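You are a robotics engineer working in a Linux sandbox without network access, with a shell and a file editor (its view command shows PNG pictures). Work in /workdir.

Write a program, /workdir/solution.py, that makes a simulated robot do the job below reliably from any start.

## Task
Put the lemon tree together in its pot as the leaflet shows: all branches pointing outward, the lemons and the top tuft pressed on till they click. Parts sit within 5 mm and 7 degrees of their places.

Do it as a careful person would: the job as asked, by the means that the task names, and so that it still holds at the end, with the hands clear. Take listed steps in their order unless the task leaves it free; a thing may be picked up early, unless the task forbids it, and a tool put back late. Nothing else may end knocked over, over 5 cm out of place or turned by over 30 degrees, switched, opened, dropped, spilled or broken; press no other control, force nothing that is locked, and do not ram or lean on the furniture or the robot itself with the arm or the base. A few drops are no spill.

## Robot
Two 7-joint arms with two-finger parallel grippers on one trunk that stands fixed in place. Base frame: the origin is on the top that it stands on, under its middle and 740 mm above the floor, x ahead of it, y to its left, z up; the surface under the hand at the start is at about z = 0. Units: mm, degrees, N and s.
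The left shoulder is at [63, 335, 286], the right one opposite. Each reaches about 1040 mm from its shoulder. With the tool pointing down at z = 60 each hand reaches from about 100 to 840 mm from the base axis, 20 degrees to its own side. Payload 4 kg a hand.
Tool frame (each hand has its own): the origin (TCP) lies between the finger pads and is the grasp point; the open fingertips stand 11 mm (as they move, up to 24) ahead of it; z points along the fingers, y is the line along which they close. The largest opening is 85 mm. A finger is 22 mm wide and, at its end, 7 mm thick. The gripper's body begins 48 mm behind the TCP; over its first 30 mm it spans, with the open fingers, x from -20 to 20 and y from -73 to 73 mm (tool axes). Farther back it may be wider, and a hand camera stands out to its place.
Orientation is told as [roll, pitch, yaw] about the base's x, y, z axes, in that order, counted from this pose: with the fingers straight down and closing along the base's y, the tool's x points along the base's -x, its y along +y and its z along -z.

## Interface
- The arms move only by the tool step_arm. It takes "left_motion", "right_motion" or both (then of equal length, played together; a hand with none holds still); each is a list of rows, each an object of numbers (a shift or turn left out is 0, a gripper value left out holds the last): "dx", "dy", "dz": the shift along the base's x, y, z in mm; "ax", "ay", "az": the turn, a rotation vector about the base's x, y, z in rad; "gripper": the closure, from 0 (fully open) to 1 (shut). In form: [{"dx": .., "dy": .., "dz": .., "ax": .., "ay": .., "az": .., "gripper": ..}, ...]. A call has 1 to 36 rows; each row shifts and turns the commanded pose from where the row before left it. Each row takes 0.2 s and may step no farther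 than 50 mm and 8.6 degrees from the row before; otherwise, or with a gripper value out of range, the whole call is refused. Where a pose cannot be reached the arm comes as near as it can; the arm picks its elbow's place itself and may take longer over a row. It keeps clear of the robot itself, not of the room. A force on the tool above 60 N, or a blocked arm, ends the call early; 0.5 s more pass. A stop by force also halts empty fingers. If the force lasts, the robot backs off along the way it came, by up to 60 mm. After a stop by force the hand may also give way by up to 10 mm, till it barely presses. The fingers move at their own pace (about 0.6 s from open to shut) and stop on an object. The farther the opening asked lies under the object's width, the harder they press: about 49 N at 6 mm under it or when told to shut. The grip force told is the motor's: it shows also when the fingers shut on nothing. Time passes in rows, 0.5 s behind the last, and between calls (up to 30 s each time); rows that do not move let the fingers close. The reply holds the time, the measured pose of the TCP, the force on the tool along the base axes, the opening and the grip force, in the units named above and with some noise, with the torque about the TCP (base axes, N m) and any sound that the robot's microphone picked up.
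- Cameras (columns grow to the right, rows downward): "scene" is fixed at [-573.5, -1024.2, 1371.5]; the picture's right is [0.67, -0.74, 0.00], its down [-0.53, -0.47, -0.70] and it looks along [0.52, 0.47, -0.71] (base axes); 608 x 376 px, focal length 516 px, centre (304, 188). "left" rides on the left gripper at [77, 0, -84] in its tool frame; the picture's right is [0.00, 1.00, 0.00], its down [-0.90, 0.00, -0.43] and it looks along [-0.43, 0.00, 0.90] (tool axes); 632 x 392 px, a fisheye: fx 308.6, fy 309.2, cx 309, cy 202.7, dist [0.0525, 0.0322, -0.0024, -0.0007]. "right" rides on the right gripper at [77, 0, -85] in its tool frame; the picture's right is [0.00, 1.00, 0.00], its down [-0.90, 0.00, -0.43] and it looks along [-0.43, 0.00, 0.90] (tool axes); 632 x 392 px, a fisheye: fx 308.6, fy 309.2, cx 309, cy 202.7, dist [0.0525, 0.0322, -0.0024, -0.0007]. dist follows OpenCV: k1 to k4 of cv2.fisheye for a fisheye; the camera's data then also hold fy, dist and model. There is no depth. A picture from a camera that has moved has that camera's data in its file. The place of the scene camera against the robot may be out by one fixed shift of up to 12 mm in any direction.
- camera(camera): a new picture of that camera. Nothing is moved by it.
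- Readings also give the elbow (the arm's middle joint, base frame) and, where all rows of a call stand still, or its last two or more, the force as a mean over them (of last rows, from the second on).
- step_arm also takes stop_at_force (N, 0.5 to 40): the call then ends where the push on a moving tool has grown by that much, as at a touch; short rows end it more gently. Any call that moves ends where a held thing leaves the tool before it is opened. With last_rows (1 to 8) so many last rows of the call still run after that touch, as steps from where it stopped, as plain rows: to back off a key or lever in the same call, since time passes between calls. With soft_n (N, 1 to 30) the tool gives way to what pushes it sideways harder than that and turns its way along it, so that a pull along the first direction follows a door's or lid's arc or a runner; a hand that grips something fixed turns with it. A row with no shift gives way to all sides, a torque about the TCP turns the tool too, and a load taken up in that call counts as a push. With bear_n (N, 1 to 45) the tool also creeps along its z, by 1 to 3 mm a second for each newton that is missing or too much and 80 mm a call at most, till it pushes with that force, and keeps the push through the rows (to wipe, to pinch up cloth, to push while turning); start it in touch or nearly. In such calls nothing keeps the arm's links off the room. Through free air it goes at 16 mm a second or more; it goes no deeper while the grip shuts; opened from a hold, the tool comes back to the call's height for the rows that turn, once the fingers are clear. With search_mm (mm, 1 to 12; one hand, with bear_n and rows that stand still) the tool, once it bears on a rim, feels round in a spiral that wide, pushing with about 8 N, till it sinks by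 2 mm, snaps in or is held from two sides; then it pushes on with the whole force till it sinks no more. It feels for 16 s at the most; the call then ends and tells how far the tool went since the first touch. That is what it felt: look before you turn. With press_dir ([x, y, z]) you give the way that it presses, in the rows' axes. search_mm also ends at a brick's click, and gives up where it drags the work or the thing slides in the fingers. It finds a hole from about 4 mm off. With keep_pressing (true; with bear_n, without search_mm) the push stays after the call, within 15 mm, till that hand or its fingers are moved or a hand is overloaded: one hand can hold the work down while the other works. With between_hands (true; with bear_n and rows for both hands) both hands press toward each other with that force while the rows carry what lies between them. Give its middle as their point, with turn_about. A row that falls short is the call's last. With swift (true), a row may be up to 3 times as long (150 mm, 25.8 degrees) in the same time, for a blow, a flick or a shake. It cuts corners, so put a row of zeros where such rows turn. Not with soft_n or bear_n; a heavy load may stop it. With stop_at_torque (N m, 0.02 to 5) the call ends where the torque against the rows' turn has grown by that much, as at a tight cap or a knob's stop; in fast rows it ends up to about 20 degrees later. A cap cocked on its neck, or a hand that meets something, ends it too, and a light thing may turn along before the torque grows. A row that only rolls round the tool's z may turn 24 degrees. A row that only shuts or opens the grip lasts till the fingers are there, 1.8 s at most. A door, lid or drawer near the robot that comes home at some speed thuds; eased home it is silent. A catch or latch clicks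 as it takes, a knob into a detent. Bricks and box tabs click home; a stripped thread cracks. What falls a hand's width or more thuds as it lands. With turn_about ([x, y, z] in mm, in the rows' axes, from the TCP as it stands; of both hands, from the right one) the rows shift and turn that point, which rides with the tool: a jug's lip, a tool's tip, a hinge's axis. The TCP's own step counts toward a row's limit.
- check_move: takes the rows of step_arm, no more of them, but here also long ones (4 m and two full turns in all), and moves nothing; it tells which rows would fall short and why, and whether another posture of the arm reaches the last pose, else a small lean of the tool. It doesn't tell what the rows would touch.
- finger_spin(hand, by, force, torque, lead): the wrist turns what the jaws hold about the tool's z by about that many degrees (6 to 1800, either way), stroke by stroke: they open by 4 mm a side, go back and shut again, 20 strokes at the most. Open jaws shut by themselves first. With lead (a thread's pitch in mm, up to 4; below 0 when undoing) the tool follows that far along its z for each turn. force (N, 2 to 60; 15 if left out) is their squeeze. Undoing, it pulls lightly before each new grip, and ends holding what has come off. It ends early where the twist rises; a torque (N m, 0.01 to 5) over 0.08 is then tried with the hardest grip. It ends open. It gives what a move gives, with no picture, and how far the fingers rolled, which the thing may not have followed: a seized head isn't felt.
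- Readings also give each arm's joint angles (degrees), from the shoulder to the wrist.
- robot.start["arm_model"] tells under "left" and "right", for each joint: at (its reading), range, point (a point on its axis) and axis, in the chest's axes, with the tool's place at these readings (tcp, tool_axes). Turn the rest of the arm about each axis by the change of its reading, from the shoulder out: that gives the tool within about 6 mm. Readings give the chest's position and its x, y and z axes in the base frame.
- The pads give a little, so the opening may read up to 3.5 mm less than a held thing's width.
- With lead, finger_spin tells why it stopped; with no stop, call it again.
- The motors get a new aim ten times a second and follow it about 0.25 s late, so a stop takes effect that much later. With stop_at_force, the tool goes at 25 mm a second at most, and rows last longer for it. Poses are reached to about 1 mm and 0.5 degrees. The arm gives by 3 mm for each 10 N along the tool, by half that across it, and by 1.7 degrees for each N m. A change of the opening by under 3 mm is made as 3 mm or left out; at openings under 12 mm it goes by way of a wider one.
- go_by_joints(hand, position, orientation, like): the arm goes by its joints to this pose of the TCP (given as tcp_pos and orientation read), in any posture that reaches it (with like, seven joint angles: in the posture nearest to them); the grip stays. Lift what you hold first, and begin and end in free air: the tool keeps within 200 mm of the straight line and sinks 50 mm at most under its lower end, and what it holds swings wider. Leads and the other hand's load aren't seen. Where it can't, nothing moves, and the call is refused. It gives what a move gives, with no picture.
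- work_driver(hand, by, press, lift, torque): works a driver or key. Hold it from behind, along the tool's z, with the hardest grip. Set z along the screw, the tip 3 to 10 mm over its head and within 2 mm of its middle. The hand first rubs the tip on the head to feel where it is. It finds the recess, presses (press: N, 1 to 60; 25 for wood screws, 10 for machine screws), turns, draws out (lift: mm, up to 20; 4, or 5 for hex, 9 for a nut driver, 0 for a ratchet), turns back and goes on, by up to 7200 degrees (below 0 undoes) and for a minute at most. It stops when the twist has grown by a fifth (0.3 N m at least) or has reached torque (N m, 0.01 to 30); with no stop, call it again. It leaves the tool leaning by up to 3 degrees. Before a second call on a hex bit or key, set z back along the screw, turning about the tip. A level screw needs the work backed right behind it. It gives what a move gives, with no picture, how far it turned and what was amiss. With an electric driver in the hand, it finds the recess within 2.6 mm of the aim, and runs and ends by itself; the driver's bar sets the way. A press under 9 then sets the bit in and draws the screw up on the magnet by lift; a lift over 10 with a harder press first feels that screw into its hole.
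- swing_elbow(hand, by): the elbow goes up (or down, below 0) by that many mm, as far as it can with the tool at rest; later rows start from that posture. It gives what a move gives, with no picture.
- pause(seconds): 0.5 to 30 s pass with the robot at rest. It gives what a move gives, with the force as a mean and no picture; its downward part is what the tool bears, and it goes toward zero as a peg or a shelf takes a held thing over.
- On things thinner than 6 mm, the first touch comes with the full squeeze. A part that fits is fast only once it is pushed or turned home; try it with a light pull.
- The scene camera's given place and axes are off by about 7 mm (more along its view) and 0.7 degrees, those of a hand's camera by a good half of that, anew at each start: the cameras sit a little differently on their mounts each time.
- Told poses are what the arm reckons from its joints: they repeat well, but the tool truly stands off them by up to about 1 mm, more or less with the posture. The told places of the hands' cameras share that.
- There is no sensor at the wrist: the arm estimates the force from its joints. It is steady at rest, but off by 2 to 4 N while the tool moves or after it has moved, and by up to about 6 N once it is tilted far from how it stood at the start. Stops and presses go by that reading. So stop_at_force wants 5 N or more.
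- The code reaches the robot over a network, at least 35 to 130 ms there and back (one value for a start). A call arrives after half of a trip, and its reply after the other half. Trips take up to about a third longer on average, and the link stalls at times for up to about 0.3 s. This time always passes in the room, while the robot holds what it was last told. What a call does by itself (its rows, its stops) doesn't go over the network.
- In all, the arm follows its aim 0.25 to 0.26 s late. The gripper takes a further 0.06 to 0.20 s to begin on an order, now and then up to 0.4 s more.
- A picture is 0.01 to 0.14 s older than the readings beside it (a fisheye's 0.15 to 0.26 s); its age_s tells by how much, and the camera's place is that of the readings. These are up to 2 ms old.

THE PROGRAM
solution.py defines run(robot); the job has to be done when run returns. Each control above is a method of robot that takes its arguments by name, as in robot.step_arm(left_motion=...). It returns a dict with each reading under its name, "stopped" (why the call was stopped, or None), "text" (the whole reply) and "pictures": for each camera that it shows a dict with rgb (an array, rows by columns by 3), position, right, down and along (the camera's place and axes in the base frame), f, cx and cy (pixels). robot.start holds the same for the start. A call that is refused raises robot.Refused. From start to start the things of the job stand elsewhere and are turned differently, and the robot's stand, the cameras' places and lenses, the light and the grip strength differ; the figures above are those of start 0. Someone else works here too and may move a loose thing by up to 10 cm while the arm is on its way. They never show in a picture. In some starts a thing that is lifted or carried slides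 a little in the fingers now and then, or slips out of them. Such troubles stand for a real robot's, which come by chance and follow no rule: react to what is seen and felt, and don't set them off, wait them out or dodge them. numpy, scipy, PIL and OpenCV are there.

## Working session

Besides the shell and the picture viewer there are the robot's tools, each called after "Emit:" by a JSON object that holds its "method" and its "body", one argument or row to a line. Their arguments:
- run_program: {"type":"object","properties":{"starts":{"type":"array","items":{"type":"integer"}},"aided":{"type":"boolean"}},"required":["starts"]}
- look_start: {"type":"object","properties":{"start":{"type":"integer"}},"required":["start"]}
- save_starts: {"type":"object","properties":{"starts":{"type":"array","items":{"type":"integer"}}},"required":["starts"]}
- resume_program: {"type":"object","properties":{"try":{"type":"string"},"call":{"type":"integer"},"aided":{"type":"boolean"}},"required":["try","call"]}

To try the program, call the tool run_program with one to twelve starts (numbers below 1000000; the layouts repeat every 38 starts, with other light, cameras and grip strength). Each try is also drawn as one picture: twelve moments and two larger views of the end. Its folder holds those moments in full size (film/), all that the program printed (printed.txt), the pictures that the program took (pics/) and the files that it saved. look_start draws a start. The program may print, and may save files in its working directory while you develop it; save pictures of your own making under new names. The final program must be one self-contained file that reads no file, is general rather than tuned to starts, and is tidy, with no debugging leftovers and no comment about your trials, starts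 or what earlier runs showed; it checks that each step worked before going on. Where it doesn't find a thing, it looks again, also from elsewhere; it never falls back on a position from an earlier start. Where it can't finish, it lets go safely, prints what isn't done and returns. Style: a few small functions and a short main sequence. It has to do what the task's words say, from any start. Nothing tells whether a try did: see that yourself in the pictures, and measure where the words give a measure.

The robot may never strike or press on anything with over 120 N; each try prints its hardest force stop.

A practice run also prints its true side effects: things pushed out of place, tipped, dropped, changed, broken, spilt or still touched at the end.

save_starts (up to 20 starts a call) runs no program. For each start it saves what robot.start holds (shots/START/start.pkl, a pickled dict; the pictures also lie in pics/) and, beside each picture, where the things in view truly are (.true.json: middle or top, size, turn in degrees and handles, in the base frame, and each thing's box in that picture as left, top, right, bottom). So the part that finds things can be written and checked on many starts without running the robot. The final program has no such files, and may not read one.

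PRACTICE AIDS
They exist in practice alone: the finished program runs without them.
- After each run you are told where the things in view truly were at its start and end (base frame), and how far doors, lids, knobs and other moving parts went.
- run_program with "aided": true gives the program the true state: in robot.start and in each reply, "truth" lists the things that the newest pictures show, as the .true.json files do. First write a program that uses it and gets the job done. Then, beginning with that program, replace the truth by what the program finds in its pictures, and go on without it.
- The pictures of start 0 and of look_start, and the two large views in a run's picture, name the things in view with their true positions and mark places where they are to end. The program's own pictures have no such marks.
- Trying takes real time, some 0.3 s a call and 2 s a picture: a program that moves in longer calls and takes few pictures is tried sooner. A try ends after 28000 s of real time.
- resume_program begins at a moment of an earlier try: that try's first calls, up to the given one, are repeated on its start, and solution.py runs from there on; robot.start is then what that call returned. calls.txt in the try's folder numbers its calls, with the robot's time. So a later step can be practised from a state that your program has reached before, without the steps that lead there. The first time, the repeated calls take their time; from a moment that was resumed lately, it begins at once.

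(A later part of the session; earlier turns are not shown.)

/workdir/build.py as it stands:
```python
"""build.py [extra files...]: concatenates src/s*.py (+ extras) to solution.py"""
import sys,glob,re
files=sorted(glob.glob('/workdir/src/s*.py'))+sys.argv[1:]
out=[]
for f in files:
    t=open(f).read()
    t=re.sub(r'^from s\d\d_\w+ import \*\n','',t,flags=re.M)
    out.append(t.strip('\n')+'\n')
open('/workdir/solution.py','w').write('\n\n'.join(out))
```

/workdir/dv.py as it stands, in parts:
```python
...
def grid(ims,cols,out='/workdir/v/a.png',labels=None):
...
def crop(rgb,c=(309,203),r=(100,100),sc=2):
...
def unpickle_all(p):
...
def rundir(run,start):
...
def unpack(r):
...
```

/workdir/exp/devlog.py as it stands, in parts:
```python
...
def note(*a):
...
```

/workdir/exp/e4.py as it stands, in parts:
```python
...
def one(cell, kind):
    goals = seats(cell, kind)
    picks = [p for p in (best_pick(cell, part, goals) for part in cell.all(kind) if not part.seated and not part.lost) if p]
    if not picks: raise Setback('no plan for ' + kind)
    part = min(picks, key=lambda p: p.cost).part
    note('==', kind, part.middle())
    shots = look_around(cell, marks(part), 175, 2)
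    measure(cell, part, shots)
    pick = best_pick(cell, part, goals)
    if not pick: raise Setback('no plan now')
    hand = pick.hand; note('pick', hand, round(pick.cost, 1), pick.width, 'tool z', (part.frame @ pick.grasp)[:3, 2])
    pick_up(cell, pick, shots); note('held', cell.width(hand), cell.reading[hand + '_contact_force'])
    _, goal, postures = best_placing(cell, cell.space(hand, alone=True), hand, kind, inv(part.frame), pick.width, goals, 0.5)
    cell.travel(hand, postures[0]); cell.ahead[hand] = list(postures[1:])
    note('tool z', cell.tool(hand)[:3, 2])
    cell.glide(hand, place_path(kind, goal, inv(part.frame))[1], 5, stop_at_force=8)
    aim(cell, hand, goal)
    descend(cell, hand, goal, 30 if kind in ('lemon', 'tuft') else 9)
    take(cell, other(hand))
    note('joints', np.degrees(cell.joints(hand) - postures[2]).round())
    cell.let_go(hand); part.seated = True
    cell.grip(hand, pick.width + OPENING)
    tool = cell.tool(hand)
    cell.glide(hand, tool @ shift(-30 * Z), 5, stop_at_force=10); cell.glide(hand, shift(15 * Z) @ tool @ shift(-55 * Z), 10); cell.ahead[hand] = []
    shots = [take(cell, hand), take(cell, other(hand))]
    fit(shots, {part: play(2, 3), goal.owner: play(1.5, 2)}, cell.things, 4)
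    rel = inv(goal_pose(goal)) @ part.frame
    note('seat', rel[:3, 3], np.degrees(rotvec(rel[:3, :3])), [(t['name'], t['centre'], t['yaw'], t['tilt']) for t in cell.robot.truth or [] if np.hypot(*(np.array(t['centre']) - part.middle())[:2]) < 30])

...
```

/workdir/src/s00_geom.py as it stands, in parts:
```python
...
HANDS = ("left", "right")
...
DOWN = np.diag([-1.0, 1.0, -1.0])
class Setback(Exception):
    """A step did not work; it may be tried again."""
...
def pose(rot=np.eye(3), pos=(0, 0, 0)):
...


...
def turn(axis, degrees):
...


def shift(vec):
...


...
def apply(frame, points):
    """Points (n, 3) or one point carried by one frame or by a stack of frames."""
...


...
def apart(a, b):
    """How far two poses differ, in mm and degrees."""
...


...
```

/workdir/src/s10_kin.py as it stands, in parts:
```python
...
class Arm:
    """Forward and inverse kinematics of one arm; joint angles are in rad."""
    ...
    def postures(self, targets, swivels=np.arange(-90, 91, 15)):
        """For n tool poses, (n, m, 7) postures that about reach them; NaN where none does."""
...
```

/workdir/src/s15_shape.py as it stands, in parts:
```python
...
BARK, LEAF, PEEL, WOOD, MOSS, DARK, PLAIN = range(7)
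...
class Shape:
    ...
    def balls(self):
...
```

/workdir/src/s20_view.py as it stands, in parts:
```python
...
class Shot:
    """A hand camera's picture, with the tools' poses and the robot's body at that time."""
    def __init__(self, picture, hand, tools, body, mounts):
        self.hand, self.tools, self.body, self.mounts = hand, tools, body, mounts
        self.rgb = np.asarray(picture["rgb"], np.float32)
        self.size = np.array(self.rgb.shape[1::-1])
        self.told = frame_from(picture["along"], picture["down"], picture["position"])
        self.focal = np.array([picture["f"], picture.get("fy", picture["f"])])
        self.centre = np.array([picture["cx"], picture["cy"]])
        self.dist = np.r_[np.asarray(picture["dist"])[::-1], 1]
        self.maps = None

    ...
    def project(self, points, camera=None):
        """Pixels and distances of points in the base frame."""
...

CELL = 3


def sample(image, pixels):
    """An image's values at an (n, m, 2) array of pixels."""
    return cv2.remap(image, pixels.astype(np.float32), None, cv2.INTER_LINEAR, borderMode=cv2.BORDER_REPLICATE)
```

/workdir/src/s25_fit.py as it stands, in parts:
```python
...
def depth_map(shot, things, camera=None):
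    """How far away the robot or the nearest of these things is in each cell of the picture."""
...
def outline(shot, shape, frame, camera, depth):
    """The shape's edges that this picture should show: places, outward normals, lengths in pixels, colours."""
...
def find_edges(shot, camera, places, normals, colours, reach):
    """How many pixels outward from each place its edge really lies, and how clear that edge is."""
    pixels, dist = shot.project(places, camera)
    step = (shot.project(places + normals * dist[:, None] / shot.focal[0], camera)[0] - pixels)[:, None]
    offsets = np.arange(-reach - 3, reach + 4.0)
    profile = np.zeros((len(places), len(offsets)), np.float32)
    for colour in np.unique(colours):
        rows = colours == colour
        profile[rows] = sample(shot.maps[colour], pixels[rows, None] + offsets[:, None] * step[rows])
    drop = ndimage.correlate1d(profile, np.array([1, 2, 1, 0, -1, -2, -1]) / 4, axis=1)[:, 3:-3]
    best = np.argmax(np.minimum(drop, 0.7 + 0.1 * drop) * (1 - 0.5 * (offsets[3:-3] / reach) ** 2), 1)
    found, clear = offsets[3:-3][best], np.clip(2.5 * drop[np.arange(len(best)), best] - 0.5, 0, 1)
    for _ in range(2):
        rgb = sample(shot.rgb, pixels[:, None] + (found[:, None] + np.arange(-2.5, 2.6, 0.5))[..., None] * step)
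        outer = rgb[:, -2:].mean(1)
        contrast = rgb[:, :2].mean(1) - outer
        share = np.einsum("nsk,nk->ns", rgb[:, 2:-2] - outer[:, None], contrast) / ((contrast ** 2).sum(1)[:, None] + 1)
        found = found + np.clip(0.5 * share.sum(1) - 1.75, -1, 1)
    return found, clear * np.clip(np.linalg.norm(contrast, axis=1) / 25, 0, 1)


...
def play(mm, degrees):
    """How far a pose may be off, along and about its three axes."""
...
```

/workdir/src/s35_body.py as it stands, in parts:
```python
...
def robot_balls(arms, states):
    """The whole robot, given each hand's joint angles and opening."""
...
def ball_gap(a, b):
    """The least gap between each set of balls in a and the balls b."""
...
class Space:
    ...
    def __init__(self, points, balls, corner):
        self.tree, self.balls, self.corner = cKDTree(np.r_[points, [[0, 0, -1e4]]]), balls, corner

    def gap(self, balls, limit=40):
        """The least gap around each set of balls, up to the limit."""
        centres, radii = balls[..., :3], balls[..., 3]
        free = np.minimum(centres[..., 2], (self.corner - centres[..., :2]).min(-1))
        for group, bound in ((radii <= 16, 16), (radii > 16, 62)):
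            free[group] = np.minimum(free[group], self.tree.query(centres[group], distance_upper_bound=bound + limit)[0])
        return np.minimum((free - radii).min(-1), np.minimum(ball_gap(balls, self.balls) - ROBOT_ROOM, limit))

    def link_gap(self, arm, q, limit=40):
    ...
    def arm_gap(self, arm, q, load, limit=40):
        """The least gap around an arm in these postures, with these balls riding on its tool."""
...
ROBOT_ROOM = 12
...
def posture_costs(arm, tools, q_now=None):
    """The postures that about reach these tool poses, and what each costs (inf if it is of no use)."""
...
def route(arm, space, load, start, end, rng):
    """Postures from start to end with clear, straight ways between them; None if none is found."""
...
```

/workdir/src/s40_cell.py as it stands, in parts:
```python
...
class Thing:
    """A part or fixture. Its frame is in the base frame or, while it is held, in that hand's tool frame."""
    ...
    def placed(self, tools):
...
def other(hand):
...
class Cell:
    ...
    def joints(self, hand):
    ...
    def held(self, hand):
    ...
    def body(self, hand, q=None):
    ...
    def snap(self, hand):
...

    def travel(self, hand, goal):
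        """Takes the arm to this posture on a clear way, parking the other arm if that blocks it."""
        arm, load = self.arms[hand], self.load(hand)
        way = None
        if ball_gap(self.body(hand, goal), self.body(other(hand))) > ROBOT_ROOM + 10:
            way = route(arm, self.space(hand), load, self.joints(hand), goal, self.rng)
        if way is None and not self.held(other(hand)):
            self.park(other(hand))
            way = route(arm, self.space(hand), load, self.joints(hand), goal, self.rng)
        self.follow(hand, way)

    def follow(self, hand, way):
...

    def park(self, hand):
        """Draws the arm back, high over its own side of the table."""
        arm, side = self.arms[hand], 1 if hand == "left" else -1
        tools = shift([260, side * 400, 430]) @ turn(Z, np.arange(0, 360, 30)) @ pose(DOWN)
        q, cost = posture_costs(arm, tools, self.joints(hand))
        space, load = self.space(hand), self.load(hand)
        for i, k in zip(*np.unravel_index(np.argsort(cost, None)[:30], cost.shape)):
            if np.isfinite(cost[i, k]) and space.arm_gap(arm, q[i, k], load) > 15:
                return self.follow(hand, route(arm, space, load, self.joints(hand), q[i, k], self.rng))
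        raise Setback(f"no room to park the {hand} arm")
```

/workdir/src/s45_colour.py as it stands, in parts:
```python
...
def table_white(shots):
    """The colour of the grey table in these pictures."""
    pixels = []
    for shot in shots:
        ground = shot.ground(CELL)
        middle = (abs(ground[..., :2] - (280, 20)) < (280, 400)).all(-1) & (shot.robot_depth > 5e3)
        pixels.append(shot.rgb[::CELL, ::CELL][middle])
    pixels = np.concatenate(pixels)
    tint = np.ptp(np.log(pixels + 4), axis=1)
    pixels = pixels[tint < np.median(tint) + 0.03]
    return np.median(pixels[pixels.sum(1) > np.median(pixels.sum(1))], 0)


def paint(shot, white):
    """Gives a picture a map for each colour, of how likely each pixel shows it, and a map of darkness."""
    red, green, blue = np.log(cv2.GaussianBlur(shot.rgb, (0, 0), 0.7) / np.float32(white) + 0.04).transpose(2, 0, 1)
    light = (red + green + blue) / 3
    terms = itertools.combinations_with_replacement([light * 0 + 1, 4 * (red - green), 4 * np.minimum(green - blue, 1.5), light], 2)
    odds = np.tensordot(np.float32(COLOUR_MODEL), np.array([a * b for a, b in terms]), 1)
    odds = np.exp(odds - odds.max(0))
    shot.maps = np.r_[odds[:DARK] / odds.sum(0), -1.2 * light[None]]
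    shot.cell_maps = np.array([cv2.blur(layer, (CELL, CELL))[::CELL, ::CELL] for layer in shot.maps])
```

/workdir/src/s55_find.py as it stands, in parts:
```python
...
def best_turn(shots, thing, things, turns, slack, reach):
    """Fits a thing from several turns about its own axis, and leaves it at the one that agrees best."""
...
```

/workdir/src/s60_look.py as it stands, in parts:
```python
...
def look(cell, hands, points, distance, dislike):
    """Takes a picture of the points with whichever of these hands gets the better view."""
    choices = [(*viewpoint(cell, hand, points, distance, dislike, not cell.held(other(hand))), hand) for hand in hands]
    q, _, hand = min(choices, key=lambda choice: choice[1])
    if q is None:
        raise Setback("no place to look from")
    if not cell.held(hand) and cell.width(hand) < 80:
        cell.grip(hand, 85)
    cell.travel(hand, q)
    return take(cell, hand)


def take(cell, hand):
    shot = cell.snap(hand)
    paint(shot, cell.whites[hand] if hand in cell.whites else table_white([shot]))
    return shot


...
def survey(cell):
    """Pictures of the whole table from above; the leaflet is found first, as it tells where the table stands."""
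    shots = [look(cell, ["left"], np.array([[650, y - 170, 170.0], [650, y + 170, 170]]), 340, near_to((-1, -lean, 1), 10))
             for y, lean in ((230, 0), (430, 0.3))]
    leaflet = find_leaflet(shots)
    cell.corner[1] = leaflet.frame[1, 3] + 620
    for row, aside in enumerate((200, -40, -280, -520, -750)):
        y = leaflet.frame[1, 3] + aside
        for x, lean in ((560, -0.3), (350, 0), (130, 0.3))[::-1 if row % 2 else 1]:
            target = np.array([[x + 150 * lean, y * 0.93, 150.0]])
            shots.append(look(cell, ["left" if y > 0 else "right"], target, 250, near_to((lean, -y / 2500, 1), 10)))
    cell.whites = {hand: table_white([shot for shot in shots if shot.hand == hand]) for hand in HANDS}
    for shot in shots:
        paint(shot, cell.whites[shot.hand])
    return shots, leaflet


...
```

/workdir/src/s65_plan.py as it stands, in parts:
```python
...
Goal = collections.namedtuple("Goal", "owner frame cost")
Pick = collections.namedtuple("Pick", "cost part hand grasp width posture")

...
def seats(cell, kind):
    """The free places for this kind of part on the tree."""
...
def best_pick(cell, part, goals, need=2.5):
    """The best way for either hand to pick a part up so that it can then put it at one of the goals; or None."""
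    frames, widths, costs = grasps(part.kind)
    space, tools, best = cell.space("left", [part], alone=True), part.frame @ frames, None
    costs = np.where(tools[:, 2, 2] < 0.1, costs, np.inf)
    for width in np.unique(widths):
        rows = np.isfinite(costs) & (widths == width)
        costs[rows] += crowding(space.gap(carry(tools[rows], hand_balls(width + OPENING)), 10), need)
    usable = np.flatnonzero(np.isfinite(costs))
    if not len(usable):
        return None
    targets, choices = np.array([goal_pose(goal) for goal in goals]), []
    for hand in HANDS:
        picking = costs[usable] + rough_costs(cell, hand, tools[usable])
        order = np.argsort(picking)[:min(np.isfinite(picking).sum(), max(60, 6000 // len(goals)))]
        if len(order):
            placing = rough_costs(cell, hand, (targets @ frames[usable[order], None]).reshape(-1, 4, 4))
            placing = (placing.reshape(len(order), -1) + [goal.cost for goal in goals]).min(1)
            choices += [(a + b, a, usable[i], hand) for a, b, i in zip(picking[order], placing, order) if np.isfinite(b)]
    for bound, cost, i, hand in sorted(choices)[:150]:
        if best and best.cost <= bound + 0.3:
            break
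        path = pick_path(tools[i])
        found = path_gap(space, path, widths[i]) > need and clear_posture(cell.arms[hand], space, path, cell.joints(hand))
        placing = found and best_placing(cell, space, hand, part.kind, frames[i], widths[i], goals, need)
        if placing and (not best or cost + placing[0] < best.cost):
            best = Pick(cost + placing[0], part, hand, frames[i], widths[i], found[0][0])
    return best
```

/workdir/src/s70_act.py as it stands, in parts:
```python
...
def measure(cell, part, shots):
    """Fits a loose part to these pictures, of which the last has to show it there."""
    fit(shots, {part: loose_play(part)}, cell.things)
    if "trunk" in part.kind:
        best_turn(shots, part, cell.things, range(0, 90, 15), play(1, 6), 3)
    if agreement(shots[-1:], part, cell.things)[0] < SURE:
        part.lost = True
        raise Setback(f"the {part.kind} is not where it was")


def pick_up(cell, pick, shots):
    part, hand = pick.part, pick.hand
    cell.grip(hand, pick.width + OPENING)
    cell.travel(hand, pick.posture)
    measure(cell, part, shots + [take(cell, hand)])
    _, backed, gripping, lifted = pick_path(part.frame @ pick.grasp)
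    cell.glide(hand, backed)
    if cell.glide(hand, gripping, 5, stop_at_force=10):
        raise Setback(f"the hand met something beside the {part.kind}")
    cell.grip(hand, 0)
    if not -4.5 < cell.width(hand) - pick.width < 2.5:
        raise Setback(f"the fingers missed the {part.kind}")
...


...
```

Emit:
{"method": "run_program", "body": {
  "starts": [0,9,11,7],
  "aided": true
}}

```text
start 0: the program did not end by itself; ended at 162 s after 94 calls; force stops 0; side effects: lt lower is still touched; picture: runs/006_start0/film.png
truly, at the start (base frame, mm): painted pot middle [400.0, -152.0, 40.0], turned 21.0 degrees; thick trunk middle [391.0, -509.0, 18.0], turned 107.0 degrees; thin trunk middle [583.0, -241.0, 21.0], turned 125.0 degrees; long branch middle [211.0, -142.0, 20.0], turned 180.0 degrees; blossom sprig middle [129.0, -472.0, 20.0], turned -71.0 degrees; long branch middle [282.0, 294.0, 20.0], turned 177.0 degrees; blossom sprig middle [178.0, -361.0, 25.0], turned 4.0 degrees; long branch middle [420.0, 213.0, 37.0], turned 93.0 degrees; blossom sprig middle [314.0, -543.0, 20.0], turned 94.0 degrees; long branch middle [506.0, 217.0, 37.0], turned 93.0 degrees; blossom sprig middle [632.0, -468.0, 20.0], turned 178.0 degrees; imitation lemon middle [256.0, 52.0, 61.0], turned -87.0 degrees; imitation lemon middle [342.0, 57.0, 61.0], turned -87.0 degrees; imitation lemon middle [428.0, 61.0, 61.0], turned -87.0 degrees; imitation lemon middle [514.0, 65.0, 61.0], turned -87.0 degrees; leaf tuft middle [490.0, -345.0, 72.0], turned -90.0 degrees
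truly, at the end (base frame, mm): painted pot middle [400.0, -152.0, 40.0], turned 21.0 degrees; thick trunk middle [400.0, -151.0, 140.0], turned -159.0 degrees; thin trunk middle [583.0, -241.0, 21.0], turned 125.0 degrees; long branch middle [211.0, -142.0, 20.0], turned 180.0 degrees; blossom sprig middle [129.0, -472.0, 20.0], turned -71.0 degrees; long branch middle [282.0, 294.0, 20.0], turned 177.0 degrees; blossom sprig middle [178.0, -361.0, 25.0], turned 4.0 degrees; long branch middle [420.0, 213.0, 37.0], turned 93.0 degrees; blossom sprig middle [314.0, -543.0, 20.0], turned 94.0 degrees; long branch middle [506.0, 217.0, 37.0], turned 93.0 degrees; blossom sprig middle [632.0, -468.0, 20.0], turned 178.0 degrees; imitation lemon middle [256.0, 52.0, 61.0], turned -87.0 degrees; imitation lemon middle [342.0, 57.0, 61.0], turned -87.0 degrees; imitation lemon middle [428.0, 61.0, 61.0], turned -87.0 degrees; imitation lemon middle [514.0, 65.0, 61.0], turned -87.0 degrees; leaf tuft middle [490.0, -345.0, 72.0], turned -90.0 degrees

start 9: the program did not end by itself; ended at 190 s after 100 calls; force stops 0; side effects: lt lower is still touched; picture: runs/006_start9/film.png
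truly, at the start (base frame, mm): painted pot middle [388.0, 176.0, 40.0], turned -47.0 degrees; thick trunk middle [122.0, 122.0, 17.0], turned -157.0 degrees; thin trunk middle [204.0, 121.0, 21.0], turned -117.0 degrees; long branch middle [179.0, 569.0, 37.0], turned 85.0 degrees; blossom sprig middle [153.0, -183.0, 18.0], turned 83.0 degrees; long branch middle [265.0, 562.0, 37.0], turned 85.0 degrees; blossom sprig middle [187.0, 24.0, 20.0], turned -1.0 degrees; long branch middle [351.0, 555.0, 37.0], turned 85.0 degrees; blossom sprig middle [373.0, -189.0, 45.0], turned -90.0 degrees; long branch middle [436.0, 547.0, 37.0], turned 85.0 degrees; blossom sprig middle [619.0, -131.0, 20.0], turned 122.0 degrees; imitation lemon middle [167.0, 417.0, 61.0], turned -95.0 degrees; imitation lemon middle [252.0, 410.0, 61.0], turned -95.0 degrees; imitation lemon middle [338.0, 403.0, 61.0], turned -95.0 degrees; imitation lemon middle [424.0, 395.0, 61.0], turned -95.0 degrees; leaf tuft middle [440.0, -45.0, 72.0], turned -90.0 degrees
truly, at the end (base frame, mm): painted pot middle [388.0, 176.0, 40.0], turned -47.0 degrees; thick trunk middle [388.0, 178.0, 140.0], turned -137.0 degrees; thin trunk middle [204.0, 121.0, 21.0], turned -117.0 degrees; long branch middle [179.0, 569.0, 37.0], turned 85.0 degrees; blossom sprig middle [153.0, -183.0, 18.0], turned 83.0 degrees; long branch middle [265.0, 562.0, 37.0], turned 85.0 degrees; blossom sprig middle [187.0, 24.0, 20.0], turned -1.0 degrees; long branch middle [351.0, 555.0, 37.0], turned 85.0 degrees; blossom sprig middle [373.0, -189.0, 45.0], turned -90.0 degrees; long branch middle [436.0, 547.0, 37.0], turned 85.0 degrees; blossom sprig middle [619.0, -131.0, 20.0], turned 122.0 degrees; imitation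 lemon middle [167.0, 417.0, 61.0], turned -95.0 degrees; imitation lemon middle [252.0, 410.0, 61.0], turned -95.0 degrees; imitation lemon middle [338.0, 403.0, 61.0], turned -95.0 degrees; imitation lemon middle [424.0, 395.0, 61.0], turned -95.0 degrees; leaf tuft middle [440.0, -45.0, 72.0], turned -90.0 degrees
  return _methods._mean(a, axis=axis, dtype=dtype,
  ret = ret.dtype.type(ret / rcount)
  ret = um.true_divide(

start 11: the program ran to its end; ended at 157 s after 89 calls; force stops 0; side effects: none; picture: runs/006_start11/film.png
truly, at the start (base frame, mm): painted pot middle [571.0, -285.0, 40.0], turned -167.0 degrees; thick trunk middle [336.0, -444.0, 48.0], turned -39.0 degrees; thin trunk middle [179.0, -379.0, 21.0], turned 176.0 degrees; long branch middle [192.0, 175.0, 20.0], turned 58.0 degrees; blossom sprig middle [63.0, -537.0, 20.0], turned 14.0 degrees; long branch middle [251.0, -216.0, 20.0], turned 153.0 degrees; blossom sprig middle [415.0, -190.0, 20.0], turned 70.0 degrees; long branch middle [422.0, 112.0, 37.0], turned 86.0 degrees; blossom sprig middle [413.0, -541.0, 37.0], turned 75.0 degrees; long branch middle [508.0, 106.0, 37.0], turned 86.0 degrees; blossom sprig middle [649.0, -613.0, 20.0], turned 152.0 degrees; imitation lemon middle [239.0, -27.0, 61.0], turned -94.0 degrees; imitation lemon middle [325.0, -34.0, 61.0], turned -94.0 degrees; imitation lemon middle [410.0, -40.0, 61.0], turned -94.0 degrees; imitation lemon middle [496.0, -46.0, 61.0], turned -94.0 degrees; leaf tuft middle [529.0, -420.0, 72.0], turned -91.0 degrees
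truly, at the end (base frame, mm): painted pot middle [571.0, -285.0, 40.0], turned -167.0 degrees; thick trunk middle [336.0, -444.0, 48.0], turned -39.0 degrees; thin trunk middle [179.0, -379.0, 21.0], turned 176.0 degrees; long branch middle [192.0, 175.0, 20.0], turned 58.0 degrees; blossom sprig middle [63.0, -537.0, 20.0], turned 14.0 degrees; long branch middle [251.0, -216.0, 20.0], turned 153.0 degrees; blossom sprig middle [415.0, -190.0, 20.0], turned 70.0 degrees; blossom sprig middle [413.0, -541.0, 37.0], turned 75.0 degrees; long branch middle [508.0, 106.0, 37.0], turned 86.0 degrees; blossom sprig middle [649.0, -613.0, 20.0], turned 152.0 degrees; imitation lemon middle [239.0, -27.0, 61.0], turned -94.0 degrees; imitation lemon middle [410.0, -40.0, 61.0], turned -94.0 degrees; imitation lemon middle [496.0, -46.0, 61.0], turned -94.0 degrees; leaf tuft middle [529.0, -420.0, 72.0], turned -91.0 degrees; sprig board middle [418.0, -459.0, 21.0], turned -91.0 degrees; lemon board middle [370.0, -2.0, 21.0], turned -94.0 degrees
  return _methods._mean(a, axis=axis, dtype=dtype,
  ret = ret.dtype.type(ret / rcount)
  ret = um.true_divide(
crashed

start 7: the program did not end by itself; ended at 184 s after 100 calls; force stops 0; side effects: lt lower is still touched; picture: runs/006_start7/film.png
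truly, at the start (base frame, mm): painted pot middle [353.0, 224.0, 40.0], turned 106.0 degrees; thick trunk middle [519.0, -6.0, 17.0], turned -142.0 degrees; thin trunk middle [560.0, 157.0, 21.0], turned 159.0 degrees; long branch middle [176.0, 225.0, 20.0], turned -17.0 degrees; blossom sprig middle [349.0, 48.0, 20.0], turned 25.0 degrees; long branch middle [294.0, 572.0, 37.0], turned 101.0 degrees; blossom sprig middle [420.0, -229.0, 45.0], turned -92.0 degrees; long branch middle [379.0, 587.0, 37.0], turned 101.0 degrees; blossom sprig middle [288.0, -190.0, 20.0], turned -69.0 degrees; long branch middle [463.0, 603.0, 37.0], turned 101.0 degrees; blossom sprig middle [518.0, -203.0, 37.0], turned 81.0 degrees; imitation lemon middle [238.0, 406.0, 61.0], turned -79.0 degrees; imitation lemon middle [322.0, 422.0, 61.0], turned -79.0 degrees; imitation lemon middle [407.0, 437.0, 61.0], turned -79.0 degrees; imitation lemon middle [492.0, 453.0, 61.0], turned -79.0 degrees; leaf tuft middle [577.0, -89.0, 72.0], turned -92.0 degrees
truly, at the end (base frame, mm): painted pot middle [353.0, 224.0, 40.0], turned 106.0 degrees; thick trunk middle [355.0, 226.0, 140.0], turned 106.0 degrees; thin trunk middle [560.0, 157.0, 21.0], turned 159.0 degrees; long branch middle [176.0, 225.0, 20.0], turned -17.0 degrees; blossom sprig middle [349.0, 48.0, 20.0], turned 25.0 degrees; long branch middle [294.0, 572.0, 37.0], turned 101.0 degrees; blossom sprig middle [420.0, -229.0, 45.0], turned -92.0 degrees; long branch middle [379.0, 587.0, 37.0], turned 101.0 degrees; blossom sprig middle [288.0, -190.0, 20.0], turned -69.0 degrees; long branch middle [463.0, 603.0, 37.0], turned 101.0 degrees; blossom sprig middle [518.0, -203.0, 37.0], turned 81.0 degrees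; imitation lemon middle [238.0, 406.0, 61.0], turned -79.0 degrees; imitation lemon middle [322.0, 422.0, 61.0], turned -79.0 degrees; imitation lemon middle [407.0, 437.0, 61.0], turned -79.0 degrees; imitation lemon middle [492.0, 453.0, 61.0], turned -79.0 degrees; leaf tuft middle [577.0, -89.0, 72.0], turned -92.0 degrees
```

```bash
cd /workdir; for k in 0 9 7 11; do echo "--- $k"; cut -c1-230 runs/006_start$k/notes.txt; done; ls runs/006_start0; tail -3 runs/006_start0/calls.txt; free -m
```

```text
--- 0
[52 t=59 r=52 c=4]   fit0 find_racks rack 2.9mm 0.3d ag=0.00/0.00/0.00 rack 4.9mm 0.1d ag=0.88/0.96/0.94
[72 t=100 r=93 c=15]   fit1 calibrate rack 0.3mm 0.1d ag=0.99/1.00/0.99 rack 0.2mm 0.0d ag=0.00/0.96/1.00
[72 t=100 r=94 c=16]   fit2 calibrate rack 0.0mm 0.0d ag=0.98/1.00/0.99 rack 0.0mm 0.0d ag=0.00/0.96/1.00
[72 t=100 r=129 c=34] known 19 421 MB
[72 t=100 r=132 c=36] == thick trunk [ 406.   -504.11   20.72]
[79 t=134 r=153 c=38]   fit3 measure thick trunk 1.0mm 6.3d ag=1.00/0.91
[79 t=134 r=154 c=39] pick right 2.5 20.0 tool z [-0.32 -0.11 -0.94]
[83 t=140 r=158 c=39]   fit4 measure thick trunk 0.2mm 0.2d ag=1.00/0.91/1.00
[89 t=149 r=165 c=40]   fit5 pick_up thick trunk 0.8mm 0.9d ag=0.98
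[89 t=149 r=165 c=40] held 22.1 [0.4, 0.8, -0.9]
[91 t=159 r=176 c=43] tool z [-0.5   0.71 -0.5 ]
--- 9
[52 t=62 r=55 c=4]   fit0 find_racks rack 7.4mm 1.4d ag=0.00/0.00/0.00 rack 6.5mm 0.1d ag=0.95/0.97/0.95
[76 t=118 r=105 c=16]   fit1 calibrate rack 0.8mm 0.0d ag=1.00/0.94/0.92 rack 1.1mm 0.0d ag=0.75/0.79/1.00
[76 t=118 r=108 c=18]   fit2 calibrate rack 0.0mm 0.0d ag=1.00/0.94/0.92 rack 0.0mm 0.0d ag=0.75/0.79/1.00
[76 t=118 r=140 c=36] known 19 813 MB
[76 t=118 r=141 c=38] == thick trunk [116.46 137.32  21.4 ]
[84 t=156 r=162 c=40]   fit3 measure thick trunk 1.4mm 0.9d ag=1.00/0.95
[84 t=156 r=163 c=41] pick right 2.3 47.5 tool z [ 0.06 -0.05 -1.  ]
[89 t=169 r=171 c=41]   fit4 measure thick trunk 0.2mm 2.1d ag=1.00/0.96/1.00
[95 t=178 r=179 c=42]   fit5 pick_up thick trunk 0.6mm 0.5d ag=0.90
[95 t=178 r=179 c=42] held 47.7 [-0.5, -0.5, 0.7]
[97 t=187 r=197 c=47] tool z [-0.66  0.71 -0.26]
--- 7
[52 t=62 r=53 c=4]   fit0 find_racks rack 6.0mm 0.2d ag=0.00/0.00/0.00 rack 4.4mm 0.4d ag=0.85/0.93/0.96
[74 t=106 r=98 c=17]   fit1 calibrate rack 0.4mm 0.0d ag=0.96/1.00/1.00 rack 0.6mm 0.0d ag=0.00/0.97/0.80
[74 t=106 r=100 c=19]   fit2 calibrate rack 0.0mm 0.0d ag=0.96/1.00/1.00 rack 0.0mm 0.0d ag=0.00/0.97/0.80
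[74 t=106 r=134 c=36] known 19 790 MB
[74 t=106 r=136 c=37] == thick trunk [509.29   6.57  20.5 ]
[82 t=142 r=156 c=39]   fit3 measure thick trunk 1.3mm 0.4d ag=0.95/0.88
[82 t=142 r=156 c=40] pick right 0.5 47.5 tool z [ 0.34 -0.44 -0.83]
[89 t=160 r=167 c=40]   fit4 measure thick trunk 0.6mm 0.2d ag=0.95/0.86/0.95
[95 t=170 r=175 c=41]   fit5 pick_up thick trunk 0.9mm 0.6d ag=0.91
[95 t=170 r=175 c=41] held 47.6 [-1.8, 1.1, -1.5]
[97 t=181 r=196 c=45] tool z [ 0.67  0.19 -0.71]
--- 11
[51 t=59 r=51 c=4]   fit0 find_racks rack 1.4mm 0.0d ag=0.00/0.00/0.00 rack 2.5mm 0.6d ag=0.92/1.00/1.00
[73 t=106 r=93 c=14]   fit1 calibrate rack 1.3mm 0.0d ag=0.00/0.00/0.84 rack 1.2mm 0.0d ag=0.85/0.77/0.73
[73 t=106 r=95 c=16]   fit2 calibrate rack 0.0mm 0.0d ag=0.00/0.00/0.84 rack 0.0mm 0.0d ag=0.85/0.77/0.73
[73 t=106 r=127 c=32] known 19 764 MB
[73 t=106 r=130 c=34] == thick trunk [ 321.12 -448.9    51.25]
[81 t=143 r=150 c=35]   fit3 measure thick trunk 0.6mm 0.4d ag=0.68/0.82
[81 t=143 r=151 c=36] pick right 4.8 47.5 tool z [ 0.02  0.27 -0.96]
[86 t=151 r=157 c=37]   fit4 measure thick trunk 0.3mm 0.4d ag=0.70/0.80/0.72
[89 t=157 r=161 c=38] SETBACK the fingers missed the thick trunk
[89 t=157 r=164 c=41] Traceback (most recent call last):
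  File "solution.py", line 1574, in run
    try: one(cell, kind)
         ~~~^^^^^^^^^^^^
  File "solution.py", line 1542, in one
    picks = [p for p in (best_pick(cell, part, goals) for part in cell.all(kind) if not part.seated and not part.lost) if p]
                        ^^^^^^^^^^^^^^^^^^^^^^^^^^^^^^^^^^^^^^^^^^^^^^^^^^^^^^^^^^^^^^^^^^^^^^^^^^^^^^^^^^^^^^^^^^^^^^
  File "solution.py", line 1542, in <genexpr>
    picks = [p for p in (best_pick(cell, part, goals) for part in cell.all(kind) if not part.seated and not part.lost) if p]
                         ~~~~~~~~~^^^^^^^^^^^^^^^^^^^
  File "solution.py", line 1399, in best_pick
    order = np.argsort(picking)[:min(np.isfinite(picking).sum(), max(60, 6000 // len(goals)))]
                                                                         ~~~~~^^~~~~~~~~~~~
ZeroDivisionError: integer division or modulo by zero

calls.txt
film
film.png
fits.pkl
log.pkl
notes.txt
pics
printed.txt
shots.pkl
solution.py
92 160.8 s step_arm
93 161.9 s pause
94 162.0 s camera
               total        used        free      shared  buff/cache   available
Mem:            3984         238        3842          13          56        3746
Swap:              0           0           0
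```

```bash
cd /workdir && cat > vf.py <<'E'
"""vf.py RUN START FIT.. : crops around the fitted things in a logged fit's shots"""
from dv import *
from s55_find import *
def mk(rows):
    out=[]
    for k,f,h,s in rows:
        t=Thing(k,f); t.hand=h; t.seated=s; out.append(t)
    return out
def get_shots(run,start,ns,mounts):
    log=unpickle_all(rundir(run,start)+'/log.pkl'); info={s['n']:s for s in unpickle_all(rundir(run,start)+'/shots.pkl')}
    arms={h:Arm(log[0][2]['arm_model'][h],log[0][2]['chest position']) for h in HANDS}; out=[]
    whites=list(info.values())[-1]['whites']
    for n in ns:
        s=info[n]; body=robot_balls(arms,{h:(s['joints'][h],s['widths'][h]) for h in arms})
        o=Shot(unpack(log[n][2])['pictures'][s['hand']],s['hand'],s['tools'],body,mounts or s['mounts']); o.info=s; o.n=n; paint(o,whites[s['hand']]); out.append(o)
    return out
def get_fit(run,start,k):
    F=unpickle_all(rundir(run,start)+'/fits.pkl')[k]
    return get_shots(run,start,F['shots'],dict(F['mounts'])),mk(F['before']),mk(F['after']),mk(F['others'])
def view(shot,free,things,at=None,mm=60,size=420,draw=True):
    at=apply(free[0].placed(shot.tools),free[0].shape.points.mean(0)) if at is None else at
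    c,d=shot.project(np.array(at,float)); r=mm*shot.focal[0]/d; sc=size/2/r
    im=crop(np.clip(255*(np.asarray(shot.rgb,np.float32)/255)**.7,0,255).astype(np.uint8),c,(r,r),sc); im=cv2.resize(im,(size,size))
    depth=depth_map(shot,{*free,*things})
    for t in free if draw else []:
        if not len(t.shape.edges): continue
        P,N,L,C=outline(shot,t.shape,t.placed(shot.tools),shot.camera,depth)
        for u,k in zip((shot.project(P)[0]-c+r)*sc,C):
            cv2.circle(im,tuple(np.round(u*16).astype(int)),14,[(0,255,255),(255,0,255),(0,0,255),(0,0,255),0,(255,255,0)][k],-1,cv2.LINE_AA,4)
    return im
if __name__=='__main__':
    run,start=map(int,sys.argv[1:3]); ims=[]; labs=[]
    mm=float(next((a[3:] for a in sys.argv if a.startswith('mm=')),65))
    for k in [int(a) for a in sys.argv[3:] if '=' not in a]:
        S,b,a,o=get_fit(run,start,k)
        for s in S[-4:]: ims.append(view(s,a,o,mm=mm)); labs.append(f'fit{k} n{s.n} {s.hand}')
    grid(ims,min(len(ims),4 if len(ims)!=6 else 3),labels=labs)
E
python3 vf.py 6 11 4; python3 - <<'E'
from dv import *
L=unpickle_all(rundir(6,11)+'/log.pkl')
for i in (87,88,89): print(i,L[i][0],str(L[i][1])[:150]); print(L[i][2]['text'][:900])
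print([t for t in L[86][2]['truth'] if 'trunk' in t['name']])
E
```

```text
87 step_arm {'right_motion': [{'dx': -1.3985854475586998, 'dy': 3.2015324643058762, 'dz': -3.8944960856767663, 'ax': -0.09771393873142266, 'ay': -0.03138622484585
t: 154.4
left_tcp_pos: [305.1, -393.6, 110.1]
left_orientation: [-35.3, 14.9, 45.1]
left_contact_force: [-0.7, -2.6, -0.1]
left_moment: [0.51, -0.15, 0.21]
left_grip_width: 85.2
left_grasp_force: 0.0
left_joint angles: [63.9, 53.0, -18.0, 76.4, 54.9, 21.4, 13.4]
left_elbow: [212.0, 32.2, 541.0]
right_tcp_pos: [287.6, -456.3, 112.6]
right_orientation: [8.7, 5.2, -160.0]
right_contact_force: [-1.2, -0.5, 0.5]
right_moment: [0.15, -0.33, 0.04]
right_grip_width: 63.9
right_grasp_force: 0.1
right_joint angles: [-17.4, 9.5, 10.8, 145.0, 0.9, 15.7, 46.6]
right_elbow: [126.1, -356.2, 701.0]
right hand out of reach, approached as far as the arm can: row 5 (row 5: joint 4 at its end (1 is at the shoulder); short by 5.0 mm and 6.0 degrees)
right joints allow a turn about the tool's z of: [230.0, -220.0]
chest position: [-0.0, 0.0, 285.7]
chest axes: [[1.0, 0.0, 0.0], [0.0, 1.0, 0.0], [0.0, 0.0, 1.0
88 step_arm {'right_motion': [{'dx': -0.08671367626106985, 'dy': 0.9222823963171849, 'dz': -4.7122271991449765, 'ax': -0.09696177105397327, 'ay': -0.0311788111218
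t: 155.3
left_tcp_pos: [305.1, -393.6, 109.9]
left_orientation: [-35.2, 14.9, 45.1]
left_contact_force: [-0.7, -2.4, -0.1]
left_moment: [0.5, -0.15, 0.21]
left_grip_width: 85.2
left_grasp_force: 0.1
left_joint angles: [63.9, 53.0, -18.0, 76.4, 54.9, 21.4, 13.4]
left_elbow: [212.0, 32.0, 539.9]
right_tcp_pos: [287.6, -456.2, 112.5]
right_orientation: [9.1, 5.0, -160.0]
right_contact_force: [-2.0, -0.1, 0.1]
right_moment: [0.15, -0.51, 0.09]
right_grip_width: 63.9
right_grasp_force: 0.0
right_joint angles: [-20.8, 9.5, 6.0, 144.9, 6.3, 15.6, 40.4]
right_elbow: [123.9, -360.0, 701.0]
right hand out of reach, approached as far as the arm can: row 1 (row 1: joint 4 at its end (1 is at the shoulder); short by 5.0 mm and 6.0 degrees)
right joints allow a turn about the tool's z of: [220.0, -220.0]
chest position: [-0.0, 0.0, 285.7]
chest axes: [[1.0, 0.0, 0.0], [0.0, 1.0, 0.0], [0.0, 0.0, 1.0]]
89 step_arm {'right_motion': [{'gripper': 1.0}]}
t: 157.0
left_tcp_pos: [305.1, -393.6, 110.0]
left_orientation: [-35.2, 14.9, 45.1]
left_contact_force: [-0.8, -2.5, -0.2]
left_mean force: [-0.75, -2.54, -0.17]
left_moment: [0.49, -0.16, 0.21]
left_grip_width: 85.2
left_grasp_force: 0.1
left_joint angles: [63.9, 53.0, -18.0, 76.4, 54.9, 21.4, 13.4]
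left_elbow: [212.0, 32.0, 539.9]
right_tcp_pos: [287.5, -456.2, 112.5]
right_orientation: [9.1, 5.0, -160.0]
right_contact_force: [-1.9, -0.1, 0.1]
right_mean force: [-1.94, -0.1, 0.08]
right_moment: [0.15, -0.49, 0.08]
right_grip_width: 0.0
right_grasp_force: 36.7
right_joint angles: [-20.8, 9.6, 6.0, 145.0, 6.2, 15.6, 40.4]
right_elbow: [123.9, -360.0, 701.0]
right joints allow a turn about the tool's z of: [220.0, -220.0]
chest position: [-0.0, 0.0, 285.7]
chest axes: [[1.0, 0.0, 0.0], [0.0, 1.0, 0.0], [0.0, 0.0, 1.0]]
[{'name': 'thick trunk', 'centre': [336.0, -444.0, 48.0], 'size': [48.0, 48.0, 112.0], 'yaw': -39.0, 'tilt': 80, 'foot_top_z': [9.0, 86.0]}, {'name': 'thin trunk', 'centre': [179.0, -379.0, 21.0], 'size': [42.0, 42.0, 132.0], 'yaw': 176.0, 'tilt': 90, 'foot_top_z': [0.0, 42.0]}]
```

View /workdir/v/a.png

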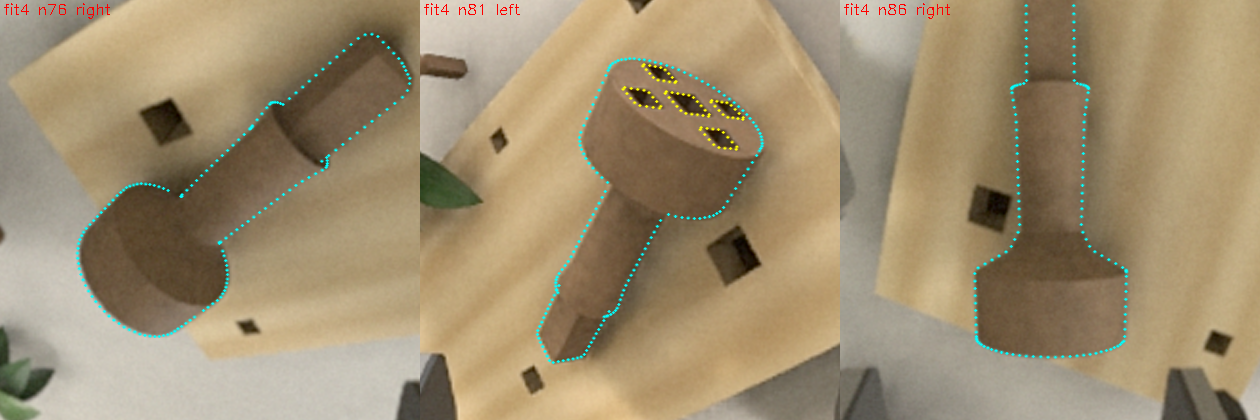

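```bash
cd /workdir && python3 - <<'E'
from dv import *
from s65_plan import *
L=unpickle_all(rundir(6,11)+'/log.pkl')
print(L[0][2]['arm_model']['right']['range'])
arm=Arm(L[0][2]['arm_model']['right'],L[0][2]['chest position'])
for i in range(82,90):
    r=L[i][2]; print(i,L[i][0],str(L[i][1])[:260]); 
    if 'right_tcp_pos' in r: print('    ',r['right_tcp_pos'],r['right_orientation'],r['right_joint angles'])
print(len(L[87][1]['right_motion']),len(L[88][1]['right_motion']))
E
```

```text
[[-175.0, 175.0], [-126.0, 126.0], [-175.0, 175.0], [2.0, 145.0], [-175.0, 175.0], [-117.0, 117.0], [-175.0, 175.0]]
82 step_arm {'right_motion': [{'gripper': 0.2529411764705882}]}
     [260.4, -398.7, 430.6] [0.0, 0.0, -149.9] [-18.2, -13.7, 0.8, 95.4, 0.2, 98.2, 49.1]
83 go_by_joints {'hand': 'right', 'position': [266.1898381161296, -568.3956612718864, 116.25483434445528], 'orientation': [-12.284572845508274, 1.4976125563263338, -178.1192218408337], 'like': [-23.661683931000965, 29.498700674527296, 45.624776088424774, 119.49493988783964, -
     [265.9, -569.0, 116.1] [-12.4, 1.4, -178.0] [-23.7, 29.8, 45.8, 119.3, -32.5, 55.9, 92.2]
84 go_by_joints {'hand': 'right', 'position': [292.56782429620023, -469.44633514556585, 128.59081124919726], 'orientation': [-15.237483597357674, 4.830129642253344, -166.19321257871567], 'like': [-15.163161948976326, 21.67562886803274, 38.036474003519125, 126.64601651743608, 
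     [293.2, -469.1, 128.8] [-15.3, 4.6, -166.4] [-13.2, 22.2, 40.4, 126.5, -30.8, 53.5, 89.6]
85 pause {'seconds': 0.5}
     [293.1, -469.6, 128.4] [-15.4, 4.6, -166.5] [-13.5, 22.4, 40.4, 126.4, -30.9, 53.7, 89.8]
86 camera {'camera': 'right'}
87 step_arm {'right_motion': [{'dx': -1.3985854475586998, 'dy': 3.2015324643058762, 'dz': -3.8944960856767663, 'ax': -0.09771393873142266, 'ay': -0.031386224845850574, 'az': 0.01779894958704758}, {'dx': -1.3985854475586998, 'dy': 3.2015324643058762, 'dz': -3.8944960856767
     [287.6, -456.3, 112.6] [8.7, 5.2, -160.0] [-17.4, 9.5, 10.8, 145.0, 0.9, 15.7, 46.6]
88 step_arm {'right_motion': [{'dx': -0.08671367626106985, 'dy': 0.9222823963171849, 'dz': -4.7122271991449765, 'ax': -0.09696177105397327, 'ay': -0.0311788111218146, 'az': 0.017275791837798742}, {'dx': -0.08671367626106985, 'dy': 0.9222823963171849, 'dz': -4.712227199144
     [287.6, -456.2, 112.5] [9.1, 5.0, -160.0] [-20.8, 9.5, 6.0, 144.9, 6.3, 15.6, 40.4]
89 step_arm {'right_motion': [{'gripper': 1.0}]}
     [287.5, -456.2, 112.5] [9.1, 5.0, -160.0] [-20.8, 9.6, 6.0, 145.0, 6.2, 15.6, 40.4]
15 11
```

```bash
cd /workdir && cat > ed.py <<'E'
def sub(path, a, b, n=1):
    path = path if '/' in path else __import__('glob').glob(f'/workdir/src/{path}*.py')[0]
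    t=open(path).read(); assert a in t, (path, a); open(path,'w').write(t.replace(a,b,n))
E
python3 - <<'E'
from ed import sub
sub('s35', '''        self.tree, self.balls, self.corner = cKDTree(np.r_[points, [[0, 0, -1e4]]]), balls, corner

    def gap(self, balls, limit=40):
        """The least gap around each set of balls, up to the limit."""
        centres, radii = balls[..., :3], balls[..., 3]
        free = np.minimum(centres[..., 2], (self.corner - centres[..., :2]).min(-1))
        for group, bound in ((radii <= 16, 16), (radii > 16, 62)):
            free[group] = np.minimum(free[group], self.tree.query(centres[group], distance_upper_bound=bound + limit)[0])
        return np.minimum((free - radii).min(-1), np.minimum(ball_gap(balls, self.balls) - ROBOT_ROOM, limit))
''','''        fine = balls[:, 3] < 10
        self.tree, self.fingers = cKDTree(points, balanced_tree=False), cKDTree(balls[fine, :3])
        self.balls, self.coarse, self.corner = balls, balls[~fine], corner

    def gap(self, balls, limit=40):
        """The least gap around each set of balls, up to the limit."""
        if balls[..., 0].size > 20000:
            return np.concatenate([self.gap(half, limit) for half in np.array_split(balls, 2)])
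        centres, radii = balls[..., :3], balls[..., 3]
        free = np.minimum(centres[..., 2], (self.corner - centres[..., :2]).min(-1))
        for group, bound in ((radii <= 16, 16), (radii > 16, 62)):
            for tree, room in ((self.tree, 0), (self.fingers, ROBOT_ROOM + 7)):
                near = tree.query(centres[group], distance_upper_bound=bound + limit + room)[0]
                free[group] = np.minimum(free[group], near - room)
        return np.minimum((free - radii).min(-1), np.minimum(ball_gap(balls, self.coarse) - ROBOT_ROOM, limit))
''')
sub('s20', 'self.rgb = np.asarray(picture["rgb"], np.float32)', 'self.rgb = np.ascontiguousarray(picture["rgb"], np.uint8)')
sub('s20', 'borderMode=cv2.BORDER_REPLICATE)', 'borderMode=cv2.BORDER_REPLICATE) / np.float32(1)')
sub('s25', "offsets[:, None] * step[rows])\n", "offsets[:, None] * step[rows]) / SHADES\n")
sub('s20', "CELL = 3\n", "CELL = 3\nSHADES = 56\n")
sub('s45', "pixels = np.concatenate(pixels)\n", "pixels = np.concatenate(pixels).astype(float)\n")
sub('s45', "cv2.GaussianBlur(shot.rgb, (0, 0), 0.7)", "cv2.GaussianBlur(np.float32(shot.rgb), (0, 0), 0.7)")
sub('s45', '''    shot.maps = np.r_[odds[:DARK] / odds.sum(0), -1.2 * light[None]]
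    shot.cell_maps = np.array([cv2.blur(layer, (CELL, CELL))[::CELL, ::CELL] for layer in shot.maps])''',
'''    maps = np.r_[odds[:DARK] / odds.sum(0), -1.2 * light[None]]
    shot.maps = np.clip((maps + 0.6) * SHADES, 0, 255).astype(np.uint8)
    shot.cell_maps = np.array([cv2.blur(layer, (CELL, CELL))[::CELL, ::CELL] for layer in maps])''')
sub('s60', "    paint(shot, cell.whites[hand] if hand in cell.whites else table_white([shot]))", "    paint(shot, cell.whites[hand])")
sub('s60', '''    shots = [look(cell, ["left"], np.array([[650''', '''    cell.whites = {hand: table_white([cell.snap(hand)]) for hand in HANDS}
    shots = [look(cell, ["left"], np.array([[650''')
sub('s60', "    cell.travel(hand, q)\n", "    cell.travel(hand, [q])\n")
sub('s40', '''    def travel(self, hand, goal):
        """Takes the arm to this posture on a clear way, parking the other arm if that blocks it."""
        arm, load = self.arms[hand], self.load(hand)
        way = None
        if ball_gap(self.body(hand, goal), self.body(other(hand))) > ROBOT_ROOM + 10:
            way = route(arm, self.space(hand), load, self.joints(hand), goal, self.rng)
        if way is None and not self.held(other(hand)):
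            self.park(other(hand))
            way = route(arm, self.space(hand), load, self.joints(hand), goal, self.rng)
        self.follow(hand, way)
''','''    def travel(self, hand, postures):
        """Takes the arm to the first of these postures on a clear way; the other arm makes room for all of them."""
        arm, load, way = self.arms[hand], self.load(hand), None
        if min(ball_gap(self.body(hand, q), self.body(other(hand))) for q in postures) > ROBOT_ROOM + 10:
            way = route(arm, self.space(hand), load, self.joints(hand), postures[0], self.rng)
        if way is None and not self.held(other(hand)):
            self.park(other(hand), postures)
            way = route(arm, self.space(hand), load, self.joints(hand), postures[0], self.rng)
        self.follow(hand, way)
''')
sub('s40', '''    def park(self, hand):
        """Draws the arm back, high over its own side of the table."""
        arm, side = self.arms[hand], 1 if hand == "left" else -1
        tools = shift([260, side * 400, 430]) @ turn(Z, np.arange(0, 360, 30)) @ pose(DOWN)
        q, cost = posture_costs(arm, tools, self.joints(hand))
        space, load = self.space(hand), self.load(hand)
        for i, k in zip(*np.unravel_index(np.argsort(cost, None)[:30], cost.shape)):
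            if np.isfinite(cost[i, k]) and space.arm_gap(arm, q[i, k], load) > 15:
                return self.follow(hand, route(arm, space, load, self.joints(hand), q[i, k], self.rng))
        raise Setback(f"no room to park the {hand} arm")''','''    def park(self, hand, later=()):
        """Draws the arm back, high over its own side of the table and clear of the other's later postures."""
        arm, side = self.arms[hand], 1 if hand == "left" else -1
        space, load = self.space(hand, later=later), self.load(hand)
        for x, y in ((280, 420), (60, 600), (-220, 420), (380, 200)):
            tools = shift([x, side * y, 440]) @ turn(Z, np.arange(0, 360, 30)) @ pose(DOWN)
            q, cost = posture_costs(arm, tools, self.joints(hand))
            q = q.reshape(-1, 7)[np.argsort(cost, None)[:min(40, np.isfinite(cost).sum())]]
            for posture in q[space.arm_gap(arm, q, load) > 30][:1] if len(q) else ():
                return self.follow(hand, route(arm, self.space(hand), load, self.joints(hand), posture, self.rng))
        raise Setback(f"no room to park the {hand} arm")''')
sub('s65', '"cost part hand grasp width posture"', '"cost part hand grasp width postures"')
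sub('s65', "widths[i], found[0][0])", "widths[i], found[0])")
sub('s70', '''    if "trunk" in part.kind:
        best_turn(shots, part, cell.things, range(0, 90, 15), play(1, 6), 3)
''','')
sub('s70', '''    cell.travel(hand, pick.posture)
    measure(cell, part, shots + [take(cell, hand)])
''','''    cell.travel(hand, pick.postures)
    planned = part.frame @ pick.grasp
    measure(cell, part, shots + [take(cell, hand)])
    if sum(apart(planned, part.frame @ pick.grasp)) > 8:
        raise Setback(f"the {part.kind} has shifted")
''')
sub('/workdir/exp/e4.py', "    measure(cell, part, shots)\n", "    measure(cell, part, shots)\n    if 'trunk' in kind: best_turn(shots, part, cell.things, range(-45, 45, 15), play(1, 6), 3)\n")
sub('/workdir/exp/e4.py', "cell.travel(hand, postures[0])", "cell.travel(hand, postures)")
sub('/workdir/exp/e4.py', "    goals = seats(cell, kind)\n", "    goals = seats(cell, kind)\n    if not goals: raise Setback('no seat')\n")
sub('/workdir/exp/e4.py', "    note('seat',", "    note(resource.getrusage(resource.RUSAGE_SELF).ru_maxrss // 1000, 'MB seat',")
E
export OMP_NUM_THREADS=1 OPENBLAS_NUM_THREADS=1; python3 build.py exp/devlog.py exp/e4.py && /usr/bin/time -v python3 t5.py 9 2>&1 | egrep "leaflet|Maximum|Error"; python3 t11.py 9
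```

```text
thick trunk 1704 1.2; branch 1703 2.7; lemon 1152 0.6; thin trunk 2048 1.7; tuft 920 0.6; sprig 1582 1.7; 
9 24 s thic r3/5/75, bran l1/13/15, bran l1/20/21, bran l1/31/30, bran l1/31/30, lemo l0/0/0, lemo r0/15/15, lemo l0/15/15, lemo r0/30/30, thin r4/61/30, tuft r2/30/30, spri r1/32/16, spri l1/32/16, spri l1/11/8, spri NONE[ 141. -181.   19.]
```

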